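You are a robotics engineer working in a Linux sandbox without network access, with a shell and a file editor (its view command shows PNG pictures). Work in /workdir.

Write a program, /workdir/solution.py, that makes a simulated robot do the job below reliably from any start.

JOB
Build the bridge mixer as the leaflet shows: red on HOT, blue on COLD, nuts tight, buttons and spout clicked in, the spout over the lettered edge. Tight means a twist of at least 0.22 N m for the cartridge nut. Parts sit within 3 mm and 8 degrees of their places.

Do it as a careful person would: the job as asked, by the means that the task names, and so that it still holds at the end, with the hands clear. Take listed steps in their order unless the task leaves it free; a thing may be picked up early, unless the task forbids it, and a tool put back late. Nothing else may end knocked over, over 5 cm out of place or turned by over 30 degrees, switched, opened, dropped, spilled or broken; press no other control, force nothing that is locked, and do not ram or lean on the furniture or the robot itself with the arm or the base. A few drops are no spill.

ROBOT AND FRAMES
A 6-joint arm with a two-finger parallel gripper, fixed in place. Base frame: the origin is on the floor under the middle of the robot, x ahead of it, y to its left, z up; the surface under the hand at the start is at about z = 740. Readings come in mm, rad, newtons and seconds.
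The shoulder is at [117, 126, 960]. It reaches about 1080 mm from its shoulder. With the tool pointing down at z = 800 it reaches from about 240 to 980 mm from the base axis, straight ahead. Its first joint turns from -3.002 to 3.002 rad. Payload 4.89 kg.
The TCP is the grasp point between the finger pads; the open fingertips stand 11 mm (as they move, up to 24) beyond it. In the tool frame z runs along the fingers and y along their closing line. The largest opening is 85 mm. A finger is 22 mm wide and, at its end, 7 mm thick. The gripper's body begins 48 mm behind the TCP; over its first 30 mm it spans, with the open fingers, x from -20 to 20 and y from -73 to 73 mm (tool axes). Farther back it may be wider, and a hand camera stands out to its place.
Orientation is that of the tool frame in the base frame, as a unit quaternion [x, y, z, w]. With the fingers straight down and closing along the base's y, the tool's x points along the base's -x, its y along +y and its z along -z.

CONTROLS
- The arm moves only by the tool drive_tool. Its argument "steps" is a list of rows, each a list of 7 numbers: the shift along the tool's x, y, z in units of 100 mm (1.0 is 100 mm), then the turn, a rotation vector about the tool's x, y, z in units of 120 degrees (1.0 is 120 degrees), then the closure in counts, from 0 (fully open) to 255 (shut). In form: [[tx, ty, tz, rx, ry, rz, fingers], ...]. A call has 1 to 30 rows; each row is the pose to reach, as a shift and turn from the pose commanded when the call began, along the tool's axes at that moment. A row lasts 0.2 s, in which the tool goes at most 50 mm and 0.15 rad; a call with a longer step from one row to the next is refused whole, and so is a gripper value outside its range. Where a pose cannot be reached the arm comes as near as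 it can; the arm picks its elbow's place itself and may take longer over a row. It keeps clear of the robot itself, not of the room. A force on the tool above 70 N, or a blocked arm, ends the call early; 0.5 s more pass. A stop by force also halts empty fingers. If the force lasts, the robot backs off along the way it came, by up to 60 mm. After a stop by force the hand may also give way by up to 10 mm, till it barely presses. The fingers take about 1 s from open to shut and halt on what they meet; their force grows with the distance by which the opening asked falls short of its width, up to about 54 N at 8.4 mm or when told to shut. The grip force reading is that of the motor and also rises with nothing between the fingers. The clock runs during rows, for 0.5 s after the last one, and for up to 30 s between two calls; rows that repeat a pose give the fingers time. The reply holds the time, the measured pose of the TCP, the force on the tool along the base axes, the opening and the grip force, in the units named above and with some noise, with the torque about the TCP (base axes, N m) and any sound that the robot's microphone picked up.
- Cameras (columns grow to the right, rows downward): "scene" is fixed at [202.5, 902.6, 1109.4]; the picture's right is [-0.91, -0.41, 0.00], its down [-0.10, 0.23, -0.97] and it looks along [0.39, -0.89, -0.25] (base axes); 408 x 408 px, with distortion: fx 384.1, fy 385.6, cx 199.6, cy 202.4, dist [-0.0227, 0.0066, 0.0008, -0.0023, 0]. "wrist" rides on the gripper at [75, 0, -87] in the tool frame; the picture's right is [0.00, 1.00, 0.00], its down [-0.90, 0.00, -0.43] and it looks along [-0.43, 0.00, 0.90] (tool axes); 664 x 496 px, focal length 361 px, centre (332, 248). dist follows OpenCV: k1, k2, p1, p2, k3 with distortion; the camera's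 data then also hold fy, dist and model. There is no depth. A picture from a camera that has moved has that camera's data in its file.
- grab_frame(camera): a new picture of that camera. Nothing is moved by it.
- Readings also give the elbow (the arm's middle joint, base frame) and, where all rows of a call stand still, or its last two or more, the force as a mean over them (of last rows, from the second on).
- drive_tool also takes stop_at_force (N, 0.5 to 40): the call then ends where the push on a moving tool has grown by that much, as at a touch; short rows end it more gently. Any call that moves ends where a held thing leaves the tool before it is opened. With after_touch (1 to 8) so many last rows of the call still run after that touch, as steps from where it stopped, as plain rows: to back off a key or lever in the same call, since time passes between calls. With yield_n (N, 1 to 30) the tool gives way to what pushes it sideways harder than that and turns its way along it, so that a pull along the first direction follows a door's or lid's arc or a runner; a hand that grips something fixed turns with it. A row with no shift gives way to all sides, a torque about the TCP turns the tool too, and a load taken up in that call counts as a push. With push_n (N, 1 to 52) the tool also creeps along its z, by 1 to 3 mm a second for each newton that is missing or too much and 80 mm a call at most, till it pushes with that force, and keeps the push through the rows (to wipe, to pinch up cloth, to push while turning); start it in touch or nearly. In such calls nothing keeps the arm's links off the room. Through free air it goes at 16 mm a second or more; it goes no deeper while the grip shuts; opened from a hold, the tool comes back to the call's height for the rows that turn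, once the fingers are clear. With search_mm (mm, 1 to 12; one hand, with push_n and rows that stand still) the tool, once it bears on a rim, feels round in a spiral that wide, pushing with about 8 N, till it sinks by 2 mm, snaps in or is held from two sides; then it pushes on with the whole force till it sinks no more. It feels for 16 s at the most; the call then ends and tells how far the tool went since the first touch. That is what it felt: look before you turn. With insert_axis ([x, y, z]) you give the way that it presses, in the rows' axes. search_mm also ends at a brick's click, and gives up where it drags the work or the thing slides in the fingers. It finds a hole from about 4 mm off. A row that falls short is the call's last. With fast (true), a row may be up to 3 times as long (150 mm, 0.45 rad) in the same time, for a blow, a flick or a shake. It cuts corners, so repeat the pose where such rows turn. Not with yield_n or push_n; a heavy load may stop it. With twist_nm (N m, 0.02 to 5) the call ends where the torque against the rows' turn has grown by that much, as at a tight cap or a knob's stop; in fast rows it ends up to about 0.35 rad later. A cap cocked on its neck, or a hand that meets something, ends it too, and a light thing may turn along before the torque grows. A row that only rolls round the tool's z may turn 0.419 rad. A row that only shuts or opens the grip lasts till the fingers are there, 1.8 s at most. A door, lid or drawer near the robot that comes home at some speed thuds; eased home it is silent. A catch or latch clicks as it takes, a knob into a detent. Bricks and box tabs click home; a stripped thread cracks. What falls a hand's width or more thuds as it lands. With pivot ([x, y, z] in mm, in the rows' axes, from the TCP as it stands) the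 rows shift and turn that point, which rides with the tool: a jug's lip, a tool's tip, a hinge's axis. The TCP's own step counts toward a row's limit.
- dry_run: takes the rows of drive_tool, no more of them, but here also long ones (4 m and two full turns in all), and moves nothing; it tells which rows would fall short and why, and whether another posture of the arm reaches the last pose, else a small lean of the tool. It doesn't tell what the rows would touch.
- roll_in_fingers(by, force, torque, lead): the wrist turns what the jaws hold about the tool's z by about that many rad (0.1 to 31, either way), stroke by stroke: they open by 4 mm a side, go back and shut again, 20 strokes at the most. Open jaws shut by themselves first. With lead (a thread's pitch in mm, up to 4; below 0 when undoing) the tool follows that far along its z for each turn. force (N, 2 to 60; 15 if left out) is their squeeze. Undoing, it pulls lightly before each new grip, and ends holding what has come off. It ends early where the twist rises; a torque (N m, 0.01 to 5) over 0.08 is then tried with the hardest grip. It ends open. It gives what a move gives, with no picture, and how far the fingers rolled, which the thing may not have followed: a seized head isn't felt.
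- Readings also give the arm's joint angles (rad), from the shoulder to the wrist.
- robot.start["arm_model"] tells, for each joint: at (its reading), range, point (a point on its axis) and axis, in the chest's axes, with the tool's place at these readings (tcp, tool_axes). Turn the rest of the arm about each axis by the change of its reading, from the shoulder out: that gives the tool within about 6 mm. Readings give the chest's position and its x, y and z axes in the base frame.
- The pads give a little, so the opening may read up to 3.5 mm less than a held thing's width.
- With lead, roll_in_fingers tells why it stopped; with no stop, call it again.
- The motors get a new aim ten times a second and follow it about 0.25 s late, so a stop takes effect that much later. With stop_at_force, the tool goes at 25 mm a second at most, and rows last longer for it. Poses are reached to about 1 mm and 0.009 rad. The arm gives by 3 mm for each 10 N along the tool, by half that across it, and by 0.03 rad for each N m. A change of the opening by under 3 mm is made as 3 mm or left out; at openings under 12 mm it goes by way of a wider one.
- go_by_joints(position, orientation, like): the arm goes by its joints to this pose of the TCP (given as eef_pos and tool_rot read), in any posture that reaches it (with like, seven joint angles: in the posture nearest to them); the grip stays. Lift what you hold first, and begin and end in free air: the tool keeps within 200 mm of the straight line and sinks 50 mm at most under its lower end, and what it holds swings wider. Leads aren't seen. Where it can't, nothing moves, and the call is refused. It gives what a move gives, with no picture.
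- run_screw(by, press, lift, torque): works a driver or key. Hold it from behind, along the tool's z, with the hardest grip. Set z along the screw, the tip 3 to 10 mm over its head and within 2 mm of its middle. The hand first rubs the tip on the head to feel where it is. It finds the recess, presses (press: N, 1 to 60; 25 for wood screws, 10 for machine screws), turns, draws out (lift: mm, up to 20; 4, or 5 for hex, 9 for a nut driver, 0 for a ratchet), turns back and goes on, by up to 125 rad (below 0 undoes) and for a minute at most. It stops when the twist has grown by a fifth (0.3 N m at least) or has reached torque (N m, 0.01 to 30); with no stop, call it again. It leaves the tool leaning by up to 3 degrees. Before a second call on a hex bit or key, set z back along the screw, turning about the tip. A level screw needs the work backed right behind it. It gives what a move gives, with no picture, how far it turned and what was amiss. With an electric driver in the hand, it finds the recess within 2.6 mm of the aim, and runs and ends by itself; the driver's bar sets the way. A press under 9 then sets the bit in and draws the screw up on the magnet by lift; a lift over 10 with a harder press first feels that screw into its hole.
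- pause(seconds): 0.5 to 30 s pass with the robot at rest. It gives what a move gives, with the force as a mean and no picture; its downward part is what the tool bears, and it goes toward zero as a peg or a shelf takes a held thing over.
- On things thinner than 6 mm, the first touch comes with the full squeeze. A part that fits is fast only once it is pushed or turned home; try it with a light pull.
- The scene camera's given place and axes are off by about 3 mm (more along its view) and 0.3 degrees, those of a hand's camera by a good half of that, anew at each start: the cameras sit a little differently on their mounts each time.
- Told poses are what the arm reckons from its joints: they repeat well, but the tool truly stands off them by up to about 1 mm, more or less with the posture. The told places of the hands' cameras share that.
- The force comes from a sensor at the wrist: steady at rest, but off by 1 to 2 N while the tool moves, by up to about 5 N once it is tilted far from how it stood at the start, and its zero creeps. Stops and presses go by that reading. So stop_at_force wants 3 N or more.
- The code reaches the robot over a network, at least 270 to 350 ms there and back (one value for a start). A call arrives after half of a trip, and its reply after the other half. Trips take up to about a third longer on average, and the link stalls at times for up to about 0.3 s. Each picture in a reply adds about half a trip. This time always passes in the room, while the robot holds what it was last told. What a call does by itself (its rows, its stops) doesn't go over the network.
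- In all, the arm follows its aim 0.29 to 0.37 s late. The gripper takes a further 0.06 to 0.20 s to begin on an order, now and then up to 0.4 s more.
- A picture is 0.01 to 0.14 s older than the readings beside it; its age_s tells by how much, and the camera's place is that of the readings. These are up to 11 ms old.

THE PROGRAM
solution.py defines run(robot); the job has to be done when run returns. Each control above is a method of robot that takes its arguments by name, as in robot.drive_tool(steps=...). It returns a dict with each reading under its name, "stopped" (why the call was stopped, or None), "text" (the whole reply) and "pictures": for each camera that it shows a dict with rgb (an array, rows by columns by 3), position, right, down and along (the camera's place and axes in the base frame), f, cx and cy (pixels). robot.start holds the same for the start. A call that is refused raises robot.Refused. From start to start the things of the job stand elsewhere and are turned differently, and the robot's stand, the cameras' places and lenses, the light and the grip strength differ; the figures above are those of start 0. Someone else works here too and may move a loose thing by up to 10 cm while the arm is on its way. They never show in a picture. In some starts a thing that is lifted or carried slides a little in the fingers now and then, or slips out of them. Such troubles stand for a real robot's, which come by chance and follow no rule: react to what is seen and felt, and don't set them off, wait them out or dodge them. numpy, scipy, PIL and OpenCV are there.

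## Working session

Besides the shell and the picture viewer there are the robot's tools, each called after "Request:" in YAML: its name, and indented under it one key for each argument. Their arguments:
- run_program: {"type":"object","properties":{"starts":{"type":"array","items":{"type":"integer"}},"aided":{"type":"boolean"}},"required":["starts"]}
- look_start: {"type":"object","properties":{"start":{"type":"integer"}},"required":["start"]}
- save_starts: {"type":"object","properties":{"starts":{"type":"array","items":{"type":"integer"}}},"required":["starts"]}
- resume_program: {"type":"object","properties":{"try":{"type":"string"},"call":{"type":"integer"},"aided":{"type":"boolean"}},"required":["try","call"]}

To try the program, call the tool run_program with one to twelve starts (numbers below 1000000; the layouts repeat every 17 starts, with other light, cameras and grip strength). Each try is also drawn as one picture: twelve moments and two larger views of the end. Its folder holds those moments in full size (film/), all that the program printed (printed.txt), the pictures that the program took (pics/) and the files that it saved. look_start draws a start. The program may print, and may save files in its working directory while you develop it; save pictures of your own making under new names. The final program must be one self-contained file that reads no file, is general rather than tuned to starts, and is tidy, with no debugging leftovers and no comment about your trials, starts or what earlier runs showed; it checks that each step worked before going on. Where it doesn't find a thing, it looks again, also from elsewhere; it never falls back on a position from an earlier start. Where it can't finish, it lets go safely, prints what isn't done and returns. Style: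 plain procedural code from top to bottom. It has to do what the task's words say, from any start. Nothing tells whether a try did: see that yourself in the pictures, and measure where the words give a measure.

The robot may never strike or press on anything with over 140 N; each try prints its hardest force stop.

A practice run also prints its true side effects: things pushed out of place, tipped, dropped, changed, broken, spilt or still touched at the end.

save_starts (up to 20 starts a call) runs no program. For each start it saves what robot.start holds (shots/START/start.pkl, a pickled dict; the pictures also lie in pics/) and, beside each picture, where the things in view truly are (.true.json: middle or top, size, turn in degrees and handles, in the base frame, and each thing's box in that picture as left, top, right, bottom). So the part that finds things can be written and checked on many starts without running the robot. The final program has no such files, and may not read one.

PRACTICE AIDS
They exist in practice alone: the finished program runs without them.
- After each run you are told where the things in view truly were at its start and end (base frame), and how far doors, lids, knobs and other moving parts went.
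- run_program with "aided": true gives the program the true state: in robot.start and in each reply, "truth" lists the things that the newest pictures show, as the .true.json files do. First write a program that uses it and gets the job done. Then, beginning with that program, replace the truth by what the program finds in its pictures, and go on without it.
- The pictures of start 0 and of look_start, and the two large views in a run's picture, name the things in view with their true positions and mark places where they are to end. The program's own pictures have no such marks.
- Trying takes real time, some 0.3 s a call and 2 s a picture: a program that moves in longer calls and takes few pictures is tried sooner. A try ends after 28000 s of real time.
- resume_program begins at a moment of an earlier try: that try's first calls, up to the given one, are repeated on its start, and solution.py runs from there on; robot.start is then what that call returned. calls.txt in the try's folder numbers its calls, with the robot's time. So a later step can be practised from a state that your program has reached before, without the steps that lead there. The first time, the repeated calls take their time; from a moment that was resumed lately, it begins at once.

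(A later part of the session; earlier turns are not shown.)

Request:
run_program:
  starts: [0,2,3,4,5,6,7,8]
  aided: true

```text
start 0: the program ran to its end; ended at 85 s after 60 calls; force stops 0; side effects: none; picture: runs/009_start0/film.png
truly, at the start (base frame, mm): red cartridge middle [442.0, -368.0, 753.0], turned -77.0 degrees; tap shroud middle [569.0, 367.0, 757.0], turned 4.0 degrees; cross handle middle [627.0, 250.0, 761.0], turned 105.0 degrees; blue cartridge middle [696.0, 7.0, 787.0], turned -145.0 degrees; tap shroud middle [738.0, -139.0, 769.0], turned 14.0 degrees; cross handle middle [631.0, -322.0, 761.0], turned 50.0 degrees; flow limiter middle [807.0, -318.0, 760.0], turned 23.0 degrees; spout ring middle [783.0, 235.0, 760.0], turned -14.0 degrees; lift rod middle [785.0, -215.0, 793.0], turned -90.0 degrees; cartridge nut middle [474.0, 194.0, 748.0], turned 165.0 degrees; red button middle [735.0, -45.0, 758.0], turned 96.0 degrees; cartridge nut middle [462.0, -165.0, 748.0], turned -135.0 degrees; blue button middle [788.0, 186.0, 758.0], turned 124.0 degrees; swan-neck spout middle [786.0, 366.0, 757.0], turned 63.0 degrees; mixer base middle [610.0, -15.0, 789.0], turned -90.0 degrees; mixer board middle [660.0, -15.0, 758.0], turned -90.0 degrees
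truly, at the end (base frame, mm): red cartridge middle [442.0, -368.0, 753.0], turned -77.0 degrees; tap shroud middle [569.0, 367.0, 757.0], turned 4.0 degrees; cross handle middle [627.0, 250.0, 761.0], turned 105.0 degrees; blue cartridge middle [696.0, 7.0, 787.0], turned -145.0 degrees; tap shroud middle [738.0, -139.0, 769.0], turned 14.0 degrees; cross handle middle [631.0, -322.0, 761.0], turned 50.0 degrees; flow limiter middle [807.0, -318.0, 760.0], turned 23.0 degrees; spout ring middle [783.0, 235.0, 760.0], turned -14.0 degrees; lift rod middle [785.0, -215.0, 793.0], turned -90.0 degrees; cartridge nut middle [474.0, 194.0, 748.0], turned 165.0 degrees; cartridge nut middle [462.0, -165.0, 748.0], turned -135.0 degrees; blue button middle [788.0, 186.0, 758.0], turned 124.0 degrees; swan-neck spout middle [786.0, 366.0, 757.0], turned 63.0 degrees; mixer leaflet middle [939.0, -41.0, 873.0], turned -88.0 degrees; mixer board middle [660.0, -15.0, 758.0], turned -90.0 degrees; mixer base middle [610.0, -15.0, 789.0], turned -90.0 degrees
[([939.0, -41.0, 873.0], [420.0, 193.0, 265.0], -88.0, 0, [740.0, 1005.0])] [610. -15. 752.] 14 75.74189257621765

start 2: the program ran to its end; ended at 83 s after 60 calls; force stops 0; side effects: none; picture: runs/009_start2/film.png
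truly, at the start (base frame, mm): red cartridge middle [556.0, -80.0, 787.0], turned 150.0 degrees; tap shroud middle [571.0, 498.0, 763.0], turned -21.0 degrees; cross handle middle [705.0, 508.0, 749.0], turned -125.0 degrees; blue cartridge middle [744.0, 120.0, 787.0], turned 103.0 degrees; tap shroud middle [830.0, 72.0, 769.0], turned -13.0 degrees; cross handle middle [831.0, -124.0, 761.0], turned 154.0 degrees; flow limiter middle [772.0, -196.0, 760.0], turned -91.0 degrees; spout ring middle [762.0, 384.0, 760.0], turned -107.0 degrees; lift rod middle [835.0, -65.0, 793.0], turned -90.0 degrees; cartridge nut middle [559.0, 359.0, 760.0], turned 95.0 degrees; red button middle [801.0, -21.0, 758.0], turned 40.0 degrees; cartridge nut middle [526.0, 11.0, 748.0], turned -63.0 degrees; blue button middle [826.0, 306.0, 758.0], turned 72.0 degrees; swan-neck spout middle [829.0, 517.0, 757.0], turned 67.0 degrees; mixer base middle [660.0, 135.0, 789.0], turned -90.0 degrees
truly, at the end (base frame, mm): red cartridge middle [556.0, -80.0, 787.0], turned 150.0 degrees; tap shroud middle [571.0, 498.0, 763.0], turned -21.0 degrees; cross handle middle [705.0, 508.0, 749.0], turned -125.0 degrees; blue cartridge middle [744.0, 120.0, 787.0], turned 103.0 degrees; tap shroud middle [830.0, 72.0, 769.0], turned -13.0 degrees; cross handle middle [831.0, -124.0, 761.0], turned 154.0 degrees; flow limiter middle [772.0, -196.0, 760.0], turned -91.0 degrees; spout ring middle [762.0, 384.0, 760.0], turned -107.0 degrees; lift rod middle [835.0, -65.0, 793.0], turned -90.0 degrees; cartridge nut middle [559.0, 359.0, 760.0], turned 95.0 degrees; red button middle [801.0, -21.0, 758.0], turned 40.0 degrees; cartridge nut middle [526.0, 11.0, 748.0], turned -63.0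 degrees; blue button middle [826.0, 306.0, 758.0], turned 72.0 degrees; swan-neck spout middle [829.0, 517.0, 757.0], turned 67.0 degrees; mixer leaflet middle [985.0, 127.0, 873.0], turned -90.0 degrees; mixer board middle [710.0, 135.0, 758.0], turned -90.0 degrees
[([985.0, 127.0, 873.0], [420.0, 193.0, 265.0], -90.0, 0, [740.0, 1005.0])] [660. 135. 752.] 14 76.30229353904724

start 3: the program ran to its end; ended at 80 s after 56 calls; force stops 0; side effects: none; picture: runs/009_start3/film.png
truly, at the start (base frame, mm): red cartridge middle [633.0, -262.0, 775.0], turned 55.0 degrees; tap shroud middle [715.0, 472.0, 757.0], turned -93.0 degrees; cross handle middle [780.0, 331.0, 761.0], turned -69.0 degrees; blue cartridge middle [953.0, 69.0, 787.0], turned -118.0 degrees; tap shroud middle [932.0, -66.0, 769.0], turned -86.0 degrees; cross handle middle [965.0, -192.0, 761.0], turned -128.0 degrees; flow limiter middle [888.0, -231.0, 760.0], turned 31.0 degrees; spout ring middle [889.0, 344.0, 760.0], turned -65.0 degrees; lift rod middle [935.0, -115.0, 793.0], turned -90.0 degrees; cartridge nut middle [664.0, 313.0, 760.0], turned -178.0 degrees; red button middle [849.0, 214.0, 758.0], turned -170.0 degrees; cartridge nut middle [721.0, -150.0, 760.0], turned -73.0 degrees; blue button middle [885.0, 52.0, 758.0], turned -152.0 degrees; swan-neck spout middle [803.0, 442.0, 761.0], turned 96.0 degrees
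truly, at the end (base frame, mm): red cartridge middle [633.0, -262.0, 775.0], turned 55.0 degrees; tap shroud middle [715.0, 472.0, 757.0], turned -93.0 degrees; cross handle middle [780.0, 331.0, 761.0], turned -69.0 degrees; blue cartridge middle [953.0, 69.0, 787.0], turned -118.0 degrees; tap shroud middle [932.0, -66.0, 769.0], turned -86.0 degrees; cross handle middle [965.0, -192.0, 761.0], turned -128.0 degrees; flow limiter middle [888.0, -231.0, 760.0], turned 31.0 degrees; spout ring middle [889.0, 344.0, 760.0], turned -65.0 degrees; lift rod middle [935.0, -115.0, 793.0], turned -90.0 degrees; cartridge nut middle [664.0, 313.0, 760.0], turned -178.0 degrees; red button middle [849.0, 214.0, 758.0], turned -170.0 degrees; cartridge nut middle [721.0, -150.0, 760.0], turned -73.0 degrees; blue button middle [885.0, 52.0, 758.0], turned -152.0 degrees; swan-neck spout middle [803.0, 442.0, 761.0], turned 96.0 degrees; mixer base middle [760.0, 85.0, 789.0], turned -90.0 degrees; mixer board middle [810.0, 85.0, 758.0], turned -90.0 degrees
[([1095.0, 82.0, 873.0], [420.0, 193.0, 265.0], -90.0, 0, [740.0, 1005.0])] [760.  85. 752.] 14 72.35027360916138

start 4: the program ran to its end; ended at 91 s after 64 calls; force stops 0; side effects: none; picture: runs/009_start4/film.png
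truly, at the start (base frame, mm): red cartridge middle [627.0, -178.0, 787.0], turned -100.0 degrees; tap shroud middle [581.0, 252.0, 769.0], turned -80.0 degrees; cross handle middle [684.0, 357.0, 749.0], turned 3.0 degrees; blue cartridge middle [781.0, -19.0, 787.0], turned 129.0 degrees; tap shroud middle [758.0, -221.0, 769.0], turned -167.0 degrees; cross handle middle [800.0, -369.0, 752.0], turned 36.0 degrees; flow limiter middle [708.0, -281.0, 760.0], turned -166.0 degrees; spout ring middle [747.0, 334.0, 756.0], turned 73.0 degrees; lift rod middle [835.0, -215.0, 793.0], turned -90.0 degrees; cartridge nut middle [537.0, 150.0, 755.0], turned 89.0 degrees; red button middle [838.0, 105.0, 758.0], turned 0.0 degrees; cartridge nut middle [512.0, -221.0, 748.0], turned -67.0 degrees; blue button middle [751.0, 148.0, 758.0], turned -105.0 degrees; swan-neck spout middle [829.0, 348.0, 760.0], turned 100.0 degrees
truly, at the end (base frame, mm): red cartridge middle [627.0, -178.0, 787.0], turned -100.0 degrees; tap shroud middle [581.0, 252.0, 769.0], turned -80.0 degrees; cross handle middle [684.0, 357.0, 749.0], turned 3.0 degrees; blue cartridge middle [781.0, -19.0, 787.0], turned 129.0 degrees; tap shroud middle [758.0, -221.0, 769.0], turned -167.0 degrees; cross handle middle [800.0, -369.0, 752.0], turned 36.0 degrees; flow limiter middle [708.0, -281.0, 760.0], turned -166.0 degrees; spout ring middle [747.0, 334.0, 756.0], turned 73.0 degrees; lift rod middle [835.0, -215.0, 793.0], turned -90.0 degrees; cartridge nut middle [537.0, 150.0, 755.0], turned 89.0 degrees; red button middle [838.0, 105.0, 758.0], turned 0.0 degrees; cartridge nut middle [512.0, -221.0, 748.0], turned -67.0 degrees; blue button middle [751.0, 148.0, 758.0], turned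 -105.0 degrees; swan-neck spout middle [829.0, 348.0, 760.0], turned 100.0 degrees; mixer leaflet middle [995.0, -7.0, 873.0], turned -91.0 degrees; mixer board middle [710.0, -15.0, 758.0], turned -90.0 degrees
[([995.0, -7.0, 873.0], [420.0, 193.0, 265.0], -91.0, 0, [740.0, 1005.0])] [660. -15. 752.] 14 79.68326735496521

start 5: the program ran to its end; ended at 95 s after 68 calls; force stops 0; side effects: none; picture: runs/009_start5/film.png
truly, at the start (base frame, mm): red cartridge middle [595.0, -242.0, 753.0], turned -88.0 degrees; tap shroud middle [672.0, 350.0, 769.0], turned -166.0 degrees; cross handle middle [775.0, 448.0, 749.0], turned 135.0 degrees; blue cartridge middle [942.0, 242.0, 787.0], turned -40.0 degrees; tap shroud middle [785.0, -86.0, 769.0], turned 84.0 degrees; cross handle middle [896.0, -265.0, 757.0], turned -111.0 degrees; flow limiter middle [846.0, -183.0, 760.0], turned -18.0 degrees; spout ring middle [856.0, 391.0, 760.0], turned 87.0 degrees; lift rod middle [935.0, -115.0, 793.0], turned -90.0 degrees; cartridge nut middle [597.0, 202.0, 748.0], turned -106.0 degrees; red button middle [904.0, 124.0, 758.0], turned 136.0 degrees; cartridge nut middle [734.0, -268.0, 755.0], turned -149.0 degrees; blue button middle [932.0, 199.0, 758.0], turned 6.0 degrees; swan-neck spout middle [938.0, 336.0, 819.0], turned 0.0 degrees; mixer base middle [760.0, 85.0, 789.0], turned -90.0 degrees; mixer board middle [810.0, 85.0, 758.0], turned -90.0 degrees
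truly, at the end (base frame, mm): red cartridge middle [595.0, -242.0, 753.0], turned -88.0 degrees; tap shroud middle [672.0, 350.0, 769.0], turned -166.0 degrees; cross handle middle [775.0, 448.0, 749.0], turned 135.0 degrees; blue cartridge middle [942.0, 242.0, 787.0], turned -40.0 degrees; tap shroud middle [785.0, -86.0, 769.0], turned 84.0 degrees; cross handle middle [896.0, -265.0, 757.0], turned -111.0 degrees; flow limiter middle [846.0, -183.0, 760.0], turned -18.0 degrees; spout ring middle [856.0, 391.0, 760.0], turned 87.0 degrees; lift rod middle [935.0, -115.0, 793.0], turned -90.0 degrees; cartridge nut middle [597.0, 202.0, 748.0], turned -106.0 degrees; red button middle [904.0, 124.0, 758.0], turned 136.0 degrees; cartridge nut middle [734.0, -268.0, 755.0], turned -149.0 degrees; blue button middle [932.0, 199.0, 758.0], turned 6.0 degrees; swan-neck spout middle [938.0, 336.0, 819.0], turned 0.0 degrees; mixer board middle [810.0, 85.0, 758.0], turned -90.0 degrees; mixer base middle [760.0, 85.0, 789.0], turned -90.0 degrees
[([1090.0, 87.0, 873.0], [420.0, 193.0, 265.0], -92.0, 0, [740.0, 1005.0])] [760.  85. 752.] 14 85.50180149078369

start 6: the program ran to its end; ended at 85 s after 64 calls; force stops 0; side effects: none; picture: runs/009_start6/film.png
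truly, at the start (base frame, mm): red cartridge middle [619.0, -270.0, 787.0], turned 23.0 degrees; tap shroud middle [544.0, 387.0, 763.0], turned -16.0 degrees; cross handle middle [685.0, 347.0, 761.0], turned 24.0 degrees; blue cartridge middle [748.0, 54.0, 787.0], turned 159.0 degrees; tap shroud middle [773.0, -153.0, 769.0], turned -16.0 degrees; cross handle middle [698.0, -281.0, 761.0], turned 174.0 degrees; spout ring middle [780.0, 263.0, 760.0], turned 171.0 degrees; lift rod middle [835.0, -165.0, 793.0], turned -90.0 degrees; cartridge nut middle [530.0, 253.0, 757.0], turned -95.0 degrees; red button middle [798.0, 1.0, 758.0], turned 77.0 degrees; cartridge nut middle [590.0, -220.0, 760.0], turned -81.0 degrees; blue button middle [822.0, 175.0, 758.0], turned -16.0 degrees; swan-neck spout middle [865.0, 356.0, 758.0], turned 25.0 degrees; mixer base middle [660.0, 35.0, 789.0], turned -90.0 degrees
truly, at the end (base frame, mm): red cartridge middle [619.0, -270.0, 787.0], turned 23.0 degrees; tap shroud middle [544.0, 387.0, 763.0], turned -16.0 degrees; cross handle middle [685.0, 347.0, 761.0], turned 24.0 degrees; blue cartridge middle [748.0, 54.0, 787.0], turned 159.0 degrees; tap shroud middle [773.0, -153.0, 769.0], turned -16.0 degrees; cross handle middle [698.0, -281.0, 761.0], turned 174.0 degrees; spout ring middle [780.0, 263.0, 760.0], turned 171.0 degrees; cartridge nut middle [530.0, 253.0, 757.0], turned -95.0 degrees; red button middle [798.0, 1.0, 758.0], turned 77.0 degrees; cartridge nut middle [590.0, -220.0, 760.0], turned -81.0 degrees; blue button middle [822.0, 175.0, 758.0], turned -16.0 degrees; swan-neck spout middle [865.0, 356.0, 758.0], turned 25.0 degrees; mixer base middle [660.0, 35.0, 789.0], turned -90.0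 degrees; mixer board middle [710.0, 35.0, 758.0], turned -90.0 degrees
[([991.0, 0.0, 873.0], [420.0, 193.0, 265.0], -88.0, 0, [740.0, 1005.0])] [660.  35. 752.] 14 76.80261659622192

start 7: the program ran to its end; ended at 93 s after 64 calls; force stops 0; side effects: none; picture: runs/009_start7/film.png
truly, at the start (base frame, mm): red cartridge middle [603.0, -209.0, 775.0], turned 143.0 degrees; tap shroud middle [720.0, 440.0, 764.0], turned 159.0 degrees; cross handle middle [794.0, 351.0, 761.0], turned 160.0 degrees; blue cartridge middle [863.0, 131.0, 787.0], turned -48.0 degrees; tap shroud middle [940.0, -9.0, 769.0], turned -32.0 degrees; cross handle middle [803.0, -224.0, 761.0], turned -106.0 degrees; flow limiter middle [814.0, -148.0, 760.0], turned -172.0 degrees; spout ring middle [911.0, 332.0, 760.0], turned 1.0 degrees; lift rod middle [935.0, -115.0, 793.0], turned -90.0 degrees; cartridge nut middle [668.0, 245.0, 760.0], turned -137.0 degrees; red button middle [940.0, 83.0, 758.0], turned 83.0 degrees; cartridge nut middle [675.0, -263.0, 757.0], turned -115.0 degrees; blue button middle [930.0, 158.0, 758.0], turned -132.0 degrees; swan-neck spout middle [880.0, 446.0, 758.0], turned 91.0 degrees
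truly, at the end (base frame, mm): red cartridge middle [603.0, -209.0, 775.0], turned 143.0 degrees; tap shroud middle [720.0, 440.0, 764.0], turned 159.0 degrees; cross handle middle [794.0, 351.0, 761.0], turned 160.0 degrees; blue cartridge middle [863.0, 131.0, 787.0], turned -48.0 degrees; tap shroud middle [940.0, -9.0, 769.0], turned -32.0 degrees; cross handle middle [803.0, -224.0, 761.0], turned -106.0 degrees; flow limiter middle [814.0, -148.0, 760.0], turned -172.0 degrees; spout ring middle [911.0, 332.0, 760.0], turned 1.0 degrees; lift rod middle [935.0, -115.0, 793.0], turned -90.0 degrees; cartridge nut middle [668.0, 245.0, 760.0], turned -137.0 degrees; red button middle [940.0, 83.0, 758.0], turned 83.0 degrees; cartridge nut middle [675.0, -263.0, 757.0], turned -115.0 degrees; blue button middle [930.0, 158.0, 758.0], turned -132.0 degrees; swan-neck spout middle [880.0, 446.0, 758.0], turned 91.0 degrees; mixer board middle [810.0, 85.0, 758.0], turned -90.0 degrees; mixer base middle [760.0, 85.0, 789.0], turned -90.0 degrees
[([1091.0, 95.0, 873.0], [420.0, 193.0, 265.0], -90.0, 0, [740.0, 1005.0])] [760.  85. 752.] 14 82.84308218955994

start 8: the program ran to its end; ended at 95 s after 64 calls; force stops 0; side effects: none; picture: runs/009_start8/film.png
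truly, at the start (base frame, mm): red cartridge middle [626.0, -83.0, 787.0], turned -84.0 degrees; tap shroud middle [589.0, 409.0, 764.0], turned -83.0 degrees; cross handle middle [723.0, 397.0, 761.0], turned -160.0 degrees; blue cartridge middle [879.0, 199.0, 787.0], turned 60.0 degrees; tap shroud middle [815.0, 70.0, 769.0], turned 97.0 degrees; cross handle middle [780.0, -208.0, 761.0], turned 176.0 degrees; flow limiter middle [908.0, -198.0, 760.0], turned -174.0 degrees; spout ring middle [835.0, 387.0, 760.0], turned -99.0 degrees; lift rod middle [885.0, -115.0, 793.0], turned -90.0 degrees; cartridge nut middle [563.0, 244.0, 748.0], turned 131.0 degrees; red button middle [804.0, 175.0, 758.0], turned 118.0 degrees; cartridge nut middle [589.0, -149.0, 755.0], turned -120.0 degrees; swan-neck spout middle [903.0, 440.0, 758.0], turned -132.0 degrees
truly, at the end (base frame, mm): red cartridge middle [626.0, -83.0, 787.0], turned -84.0 degrees; tap shroud middle [589.0, 409.0, 764.0], turned -83.0 degrees; cross handle middle [723.0, 397.0, 761.0], turned -160.0 degrees; blue cartridge middle [879.0, 199.0, 787.0], turned 60.0 degrees; tap shroud middle [815.0, 70.0, 769.0], turned 97.0 degrees; cross handle middle [780.0, -208.0, 761.0], turned 176.0 degrees; flow limiter middle [908.0, -198.0, 760.0], turned -174.0 degrees; spout ring middle [835.0, 387.0, 760.0], turned -99.0 degrees; lift rod middle [885.0, -115.0, 793.0], turned -90.0 degrees; cartridge nut middle [563.0, 244.0, 748.0], turned 131.0 degrees; red button middle [804.0, 175.0, 758.0], turned 118.0 degrees; cartridge nut middle [589.0, -149.0, 755.0], turned -120.0 degrees; swan-neck spout middle [903.0, 440.0, 758.0], turned -132.0 degrees; mixer leaflet middle [1045.0, 106.0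, 873.0], turned -90.0 degrees; mixer board middle [760.0, 85.0, 758.0], turned -90.0 degrees; mixer base middle [710.0, 85.0, 789.0], turned -90.0 degrees
off None 2.7 [837. 454. 872.] 58.70612929457968 -0.09059400534985065 -0.091
off None 2.7 [873. 336. 860.] 29.135971538331546 -0.22535883323620834 -0.223
[([1045.0, 106.0, 873.0], [420.0, 193.0, 265.0], -90.0, 0, [740.0, 1005.0])] [710.  85. 752.] 14 85.84892249107361
```

```bash
cd /workdir; ls; wc -l dev/*.py; cat dev/p1_models.py
```

```text
dev
pics
runs
shots
solution.py
start0
   68 dev/base0.py
   35 dev/collect.py
   56 dev/dv.py
   15 dev/mont.py
  222 dev/p1_models.py
  191 dev/p2_vision.py
  125 dev/p3_arm.py
  712 total
"""Assemble the bridge mixer with a wrist camera, edge models of the parts and force-guarded moves."""
from types import SimpleNamespace

import cv2
import numpy as np
from scipy import ndimage
from scipy.spatial import cKDTree
from scipy.spatial.transform import Rotation

X, Y, Z = np.eye(3)
PLAIN, BRASS, RED, BLUE, GREEN = range(5)


# ---------------------------------------------------------------- geometry (mm, rad)

def unit(v):
    return v / np.maximum(np.linalg.norm(v, axis=-1, keepdims=True), 1e-12)


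def turn(axis, angle):
    return Rotation.from_rotvec(np.asarray(axis, float) * angle).as_matrix()


def rotvec(rotation):
    return Rotation.from_matrix(rotation).as_rotvec()


def swing(a, b):
    """The shortest rotation that takes direction a to direction b."""
    cross = np.cross(a, b)
    if np.linalg.norm(cross) < 1e-9:
        return np.eye(3) if a @ b > 0 else turn(X, np.pi)
    return turn(unit(cross), np.arctan2(np.linalg.norm(cross), a @ b))


def pose(position=(0, 0, 0), rotation=np.eye(3)):
    matrix = np.eye(4)
    matrix[:3, :3], matrix[:3, 3] = rotation, position
    return matrix


def apply(matrix, points):
    return np.asarray(points, float) @ matrix[:3, :3].T + matrix[:3, 3]


def shifted(matrix, shift):
    return pose(matrix[:3, 3] + shift, matrix[:3, :3])


def tilt(matrix):
    """Angle between a part's axis and the vertical."""
    return np.arccos(np.clip(matrix[2, 2], -1, 1))


def grid(*axes):
    return np.stack(np.meshgrid(*axes, indexing="ij"), -1).reshape(-1, len(axes))


def span(low, high, step):
    """Evenly spread values, about a step apart and half a step inside the ends."""
    count = max(1, round(abs(high - low) / step))
    return low + (high - low) * (np.arange(count) + 0.5) / count


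# ---------------------------------------------------------------- shapes
# A piece lists its sharp edges (point, tangent, outward), its hoops (centre, axis, radius and the
# surface's radial and axial normal), its skin (point, normal, colour) and a test for inner points.

EDGE_STEP, SKIN_STEP = 2.0, 3.0


def circle(radius, height, outward=(0, 1), centre=(0, 0)):
    return [[centre[0] + radius * np.cos(a), centre[1] + radius * np.sin(a), height, -np.sin(a), np.cos(a), 0,
             outward[0] * np.cos(a), outward[0] * np.sin(a), outward[1]]
            for a in span(0, 2 * np.pi, EDGE_STEP / radius)]


def line(start, end, outward):
    start, end = np.array(start, float), np.array(end, float)
    return [[*(start + (end - start) * s), *unit(end - start), *unit(np.array(outward, float))]
            for s in span(0, 1, EDGE_STEP / np.linalg.norm(end - start))]


def marks(edges):
    """A piece that is only lines on another's surface."""
    return dict(edges=edges, hoops=[], skin=[], inside=lambda p: np.zeros(len(p), bool), frame=pose())


def lathe(profile, colour=PLAIN, frame=pose(), sharp=True):
    """A turned piece; the (radius, height) profile runs out along the bottom and back along the top."""
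    corners = np.array(profile, float)
    ends = np.roll(corners, -1, 0)
    normals = unit(ends - corners)[:, ::-1] * [1, -1]
    edges, hoops, skin = [], [], []
    for start, end, normal, before in zip(corners, ends, normals, np.roll(normals, 1, 0)):
        if sharp and start[0] > 0 and normal @ before < 0.6:
            edges += circle(*start, unit(normal + before))
        if start[0] + end[0] == 0:
            continue
        length = np.linalg.norm(end - start)
        if normal[0] > 0.2:
            hoops += [[0, 0, z, *Z, r, *normal] for r, z in start + np.outer(span(0, 1, EDGE_STEP / length), end - start)]
        for r, z in start + np.outer(span(0, 1, SKIN_STEP / length), end - start):
            skin += [[*e[:3], *e[6:], colour] for e in circle(r, z, normal)[::2]]
    section = np.zeros((8 * int(corners[:, 1].max()) + 24, 8 * int(corners[:, 0].max()) + 16), np.uint8)
    cv2.fillPoly(section, [np.round(corners * 8 + [0, 8]).astype(np.int32)], 1)

    def inside(p):
        rows = np.clip(np.round(p[:, 2] * 8 + 8).astype(int), 0, section.shape[0] - 1)
        columns = np.clip(np.round(np.hypot(p[:, 0], p[:, 1]) * 8).astype(int), 0, section.shape[1] - 1)
        return section[rows, columns] > 0
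    return dict(edges=edges, hoops=hoops, skin=skin, inside=inside, frame=frame)


def rod(radius, low, high, colour=PLAIN, frame=pose(), sharp=True):
    return lathe([(0, low), (radius, low), (radius, high), (0, high)], colour, frame, sharp)


def tube(bore, radius, low, high, colour=PLAIN, frame=pose()):
    return lathe([(bore, low), (radius, low), (radius, high), (bore, high)], colour, frame)


def block(half, centre, colour=PLAIN):
    half = np.array(half, float)
    edges, skin = [], []
    for k in range(3):
        along, u, v = np.roll(np.eye(3), -k, 0)
        for a, b in grid((-1, 1), (-1, 1)):
            outward = a * u + b * v
            edges += line((outward - along) * half, (outward + along) * half, outward)
        for side, a, b in grid((-1, 1), *(span(-h, h, 2 * SKIN_STEP) for h in (u @ half, v @ half))):
            skin.append([*(side * along * half + a * u + b * v), *(side * along), colour])
    return dict(edges=edges, hoops=[], skin=skin, inside=lambda p: (abs(p) < half).all(1), frame=pose(centre))


def shape(*pieces, cell=0.7):
    """Join pieces into one model, with a voxel grid that tells what hides what."""
    def gather(key, width, directions):
        parts = []
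        for piece in pieces:
            rows = np.array(piece[key], float).reshape(-1, width)
            rows[:, :3] = apply(piece["frame"], rows[:, :3])
            for k in directions:
                rows[:, k:k + 3] = rows[:, k:k + 3] @ piece["frame"][:3, :3].T
            parts.append(rows)
        return np.vstack(parts)

    def inside(points):
        return np.any([p["inside"](apply(np.linalg.inv(p["frame"]), points)) for p in pieces], 0)
    edges, hoops, skin = gather("edges", 9, (3, 6)), gather("hoops", 9, (3,)), gather("skin", 7, (3,))
    skin = skin[~inside(skin[:, :3] + 0.4 * skin[:, 3:6])]
    edges = edges[~inside(edges[:, :3] + 0.4 * edges[:, 6:])]
    low, high = skin[:, :3].min(0) - 3, skin[:, :3].max(0) + 3
    axes = [np.arange(a, b, cell) for a, b in zip(low, high)]
    solid = np.array([inside(grid([x], *axes[1:])).reshape(len(axes[1]), -1) for x in axes[0]])
    return SimpleNamespace(edges=edges, hoops=hoops, skin=skin, solid=solid, low=low, cell=cell,
                           middle=(low + high) / 2, radius=np.linalg.norm(skin[:, :3] - (low + high) / 2, axis=1).max())


def cartridge(colour):
    return shape(rod(9.2, 0, 26, colour), rod(12.6, 26, 27.4, BRASS), rod(7.3, 27.4, 45.5, colour),
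                 block((3.8, 3.8, 9), (0, 0, 54.6), BRASS), rod(2.4, 63.6, 70, BRASS))


def button(colour):
    return shape(lathe([(0, 7), (2.7, 7), (2.7, 0), (10.5, 0), (10.5, 10.6), (6, 12.3), (0, 13)], colour))


def handle():
    profile = [(0, 10), (3.8, 10), (4.1, 20), (6, 24), (5, 26.5), (2.8, 29), (0, 29)]
    arms = [lathe(profile, frame=pose((0, 0, 9), swing(Z, way)), sharp=False) for way in (X, Y, -X, -Y)]
    square = [line(4.2 * (a + b) + z * Z, 4.2 * (a - b) + z * Z, (z - 9) * Z)
              for a, b in ((X, Y), (Y, X), (-X, Y), (-Y, X)) for z in (0, 18)]
    return shape(rod(11, 0, 18), marks(sum(square, [])), *arms)


BEND, BEND_HEIGHT, PIPE = 45.0, 81.0, 9.0


def spout():
    bend = [rod(PIPE, 0, 4.6, sharp=False,
                frame=pose((-BEND, 0, BEND_HEIGHT), turn(Y, -a)) @ pose((BEND, 0, -2.3)))
            for a in span(0, np.pi, 4 / BEND)]
    return shape(rod(9.5, 0, 24, BRASS), marks(circle(9.5, 7, (1, 0)) + circle(9.5, 14, (1, 0))),
                 lathe([(0, 24), (18, 24), (18, 26), (PIPE + 1, 30), (0, 30)]), rod(PIPE, 30, BEND_HEIGHT, sharp=False),
                 *bend, rod(10, 0, 12, frame=pose((-2 * BEND, 0, BEND_HEIGHT - 12))), cell=1.0)


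SPACING, PLATE, SHOULDER, NECK, GUIDE_X, GUIDE_TOP, DOT_X = 78.0, 21.7, 57.7, 74.0, 32.4, 56.3, -39.8


def mixer_base():
    plate = block((54.5, 134.3, PLATE / 2), (0, 0, PLATE / 2))
    plate["edges"] = [edge for edge in plate["edges"] if edge[8] > 0]
    pieces = [plate, tube(3.9, 6.8, PLATE, GUIDE_TOP, frame=pose((GUIDE_X, 0, 0))),
              rod(7.2, 0, 2 * SPACING, frame=pose((0, -SPACING, 41.4), swing(Z, Y)), sharp=False)]
    column = [(0, PLATE), (22.6, PLATE), (22.6, PLATE + 1), (17.3, PLATE + 3), (15.3, PLATE + 6), (15.3, SHOULDER - 7),
              (21, SHOULDER - 2), (21, SHOULDER), (0, SHOULDER)]
    for y, bore in ((SPACING, 11.3), (0, 10.4), (-SPACING, 11.3)):
        pieces += [lathe(column, frame=pose((0, y, 0))), tube(bore, 13, SHOULDER, NECK, BRASS, pose((0, y, 0)))]
    dots = circle(8, PLATE, centre=(DOT_X, SPACING)) + circle(8, PLATE, centre=(DOT_X, -SPACING))
    return shape(*pieces, marks(dots), cell=1.5)


def build_shapes():
    return {
        "red cartridge": cartridge(RED),
        "blue cartridge": cartridge(BLUE),
        "nut": shape(lathe([(14, 0), (17, 0), (17, 16.2), (8, 16.2), (8, 13.5), (14, 13.5)], BRASS)),
        "shroud": shape(lathe([(18.5, 0), (21, 0), (21, 22), (19.9, 26.5), (14.8, 31), (10, 34), (8.1, 34), (8.1, 26),
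                               (18.5, 24)])),
        "handle": handle(),
        "red button": button(RED),
        "blue button": button(BLUE),
        "limiter": shape(tube(2.9, 9, 0, 16.6, GREEN), marks(circle(9, 6.7, (1, 0)) + circle(9, 9.8, (1, 0)))),
        "ring": shape(tube(14.7, 17.8, 0, 16)),
        "lift rod": shape(rod(3, 0, 65.5), lathe([(0, 65.5), (7, 65.5), (7, 81), (4.9, 83), (0, 83)])),
        "spout": spout(),
        "base": mixer_base(),
    }
```

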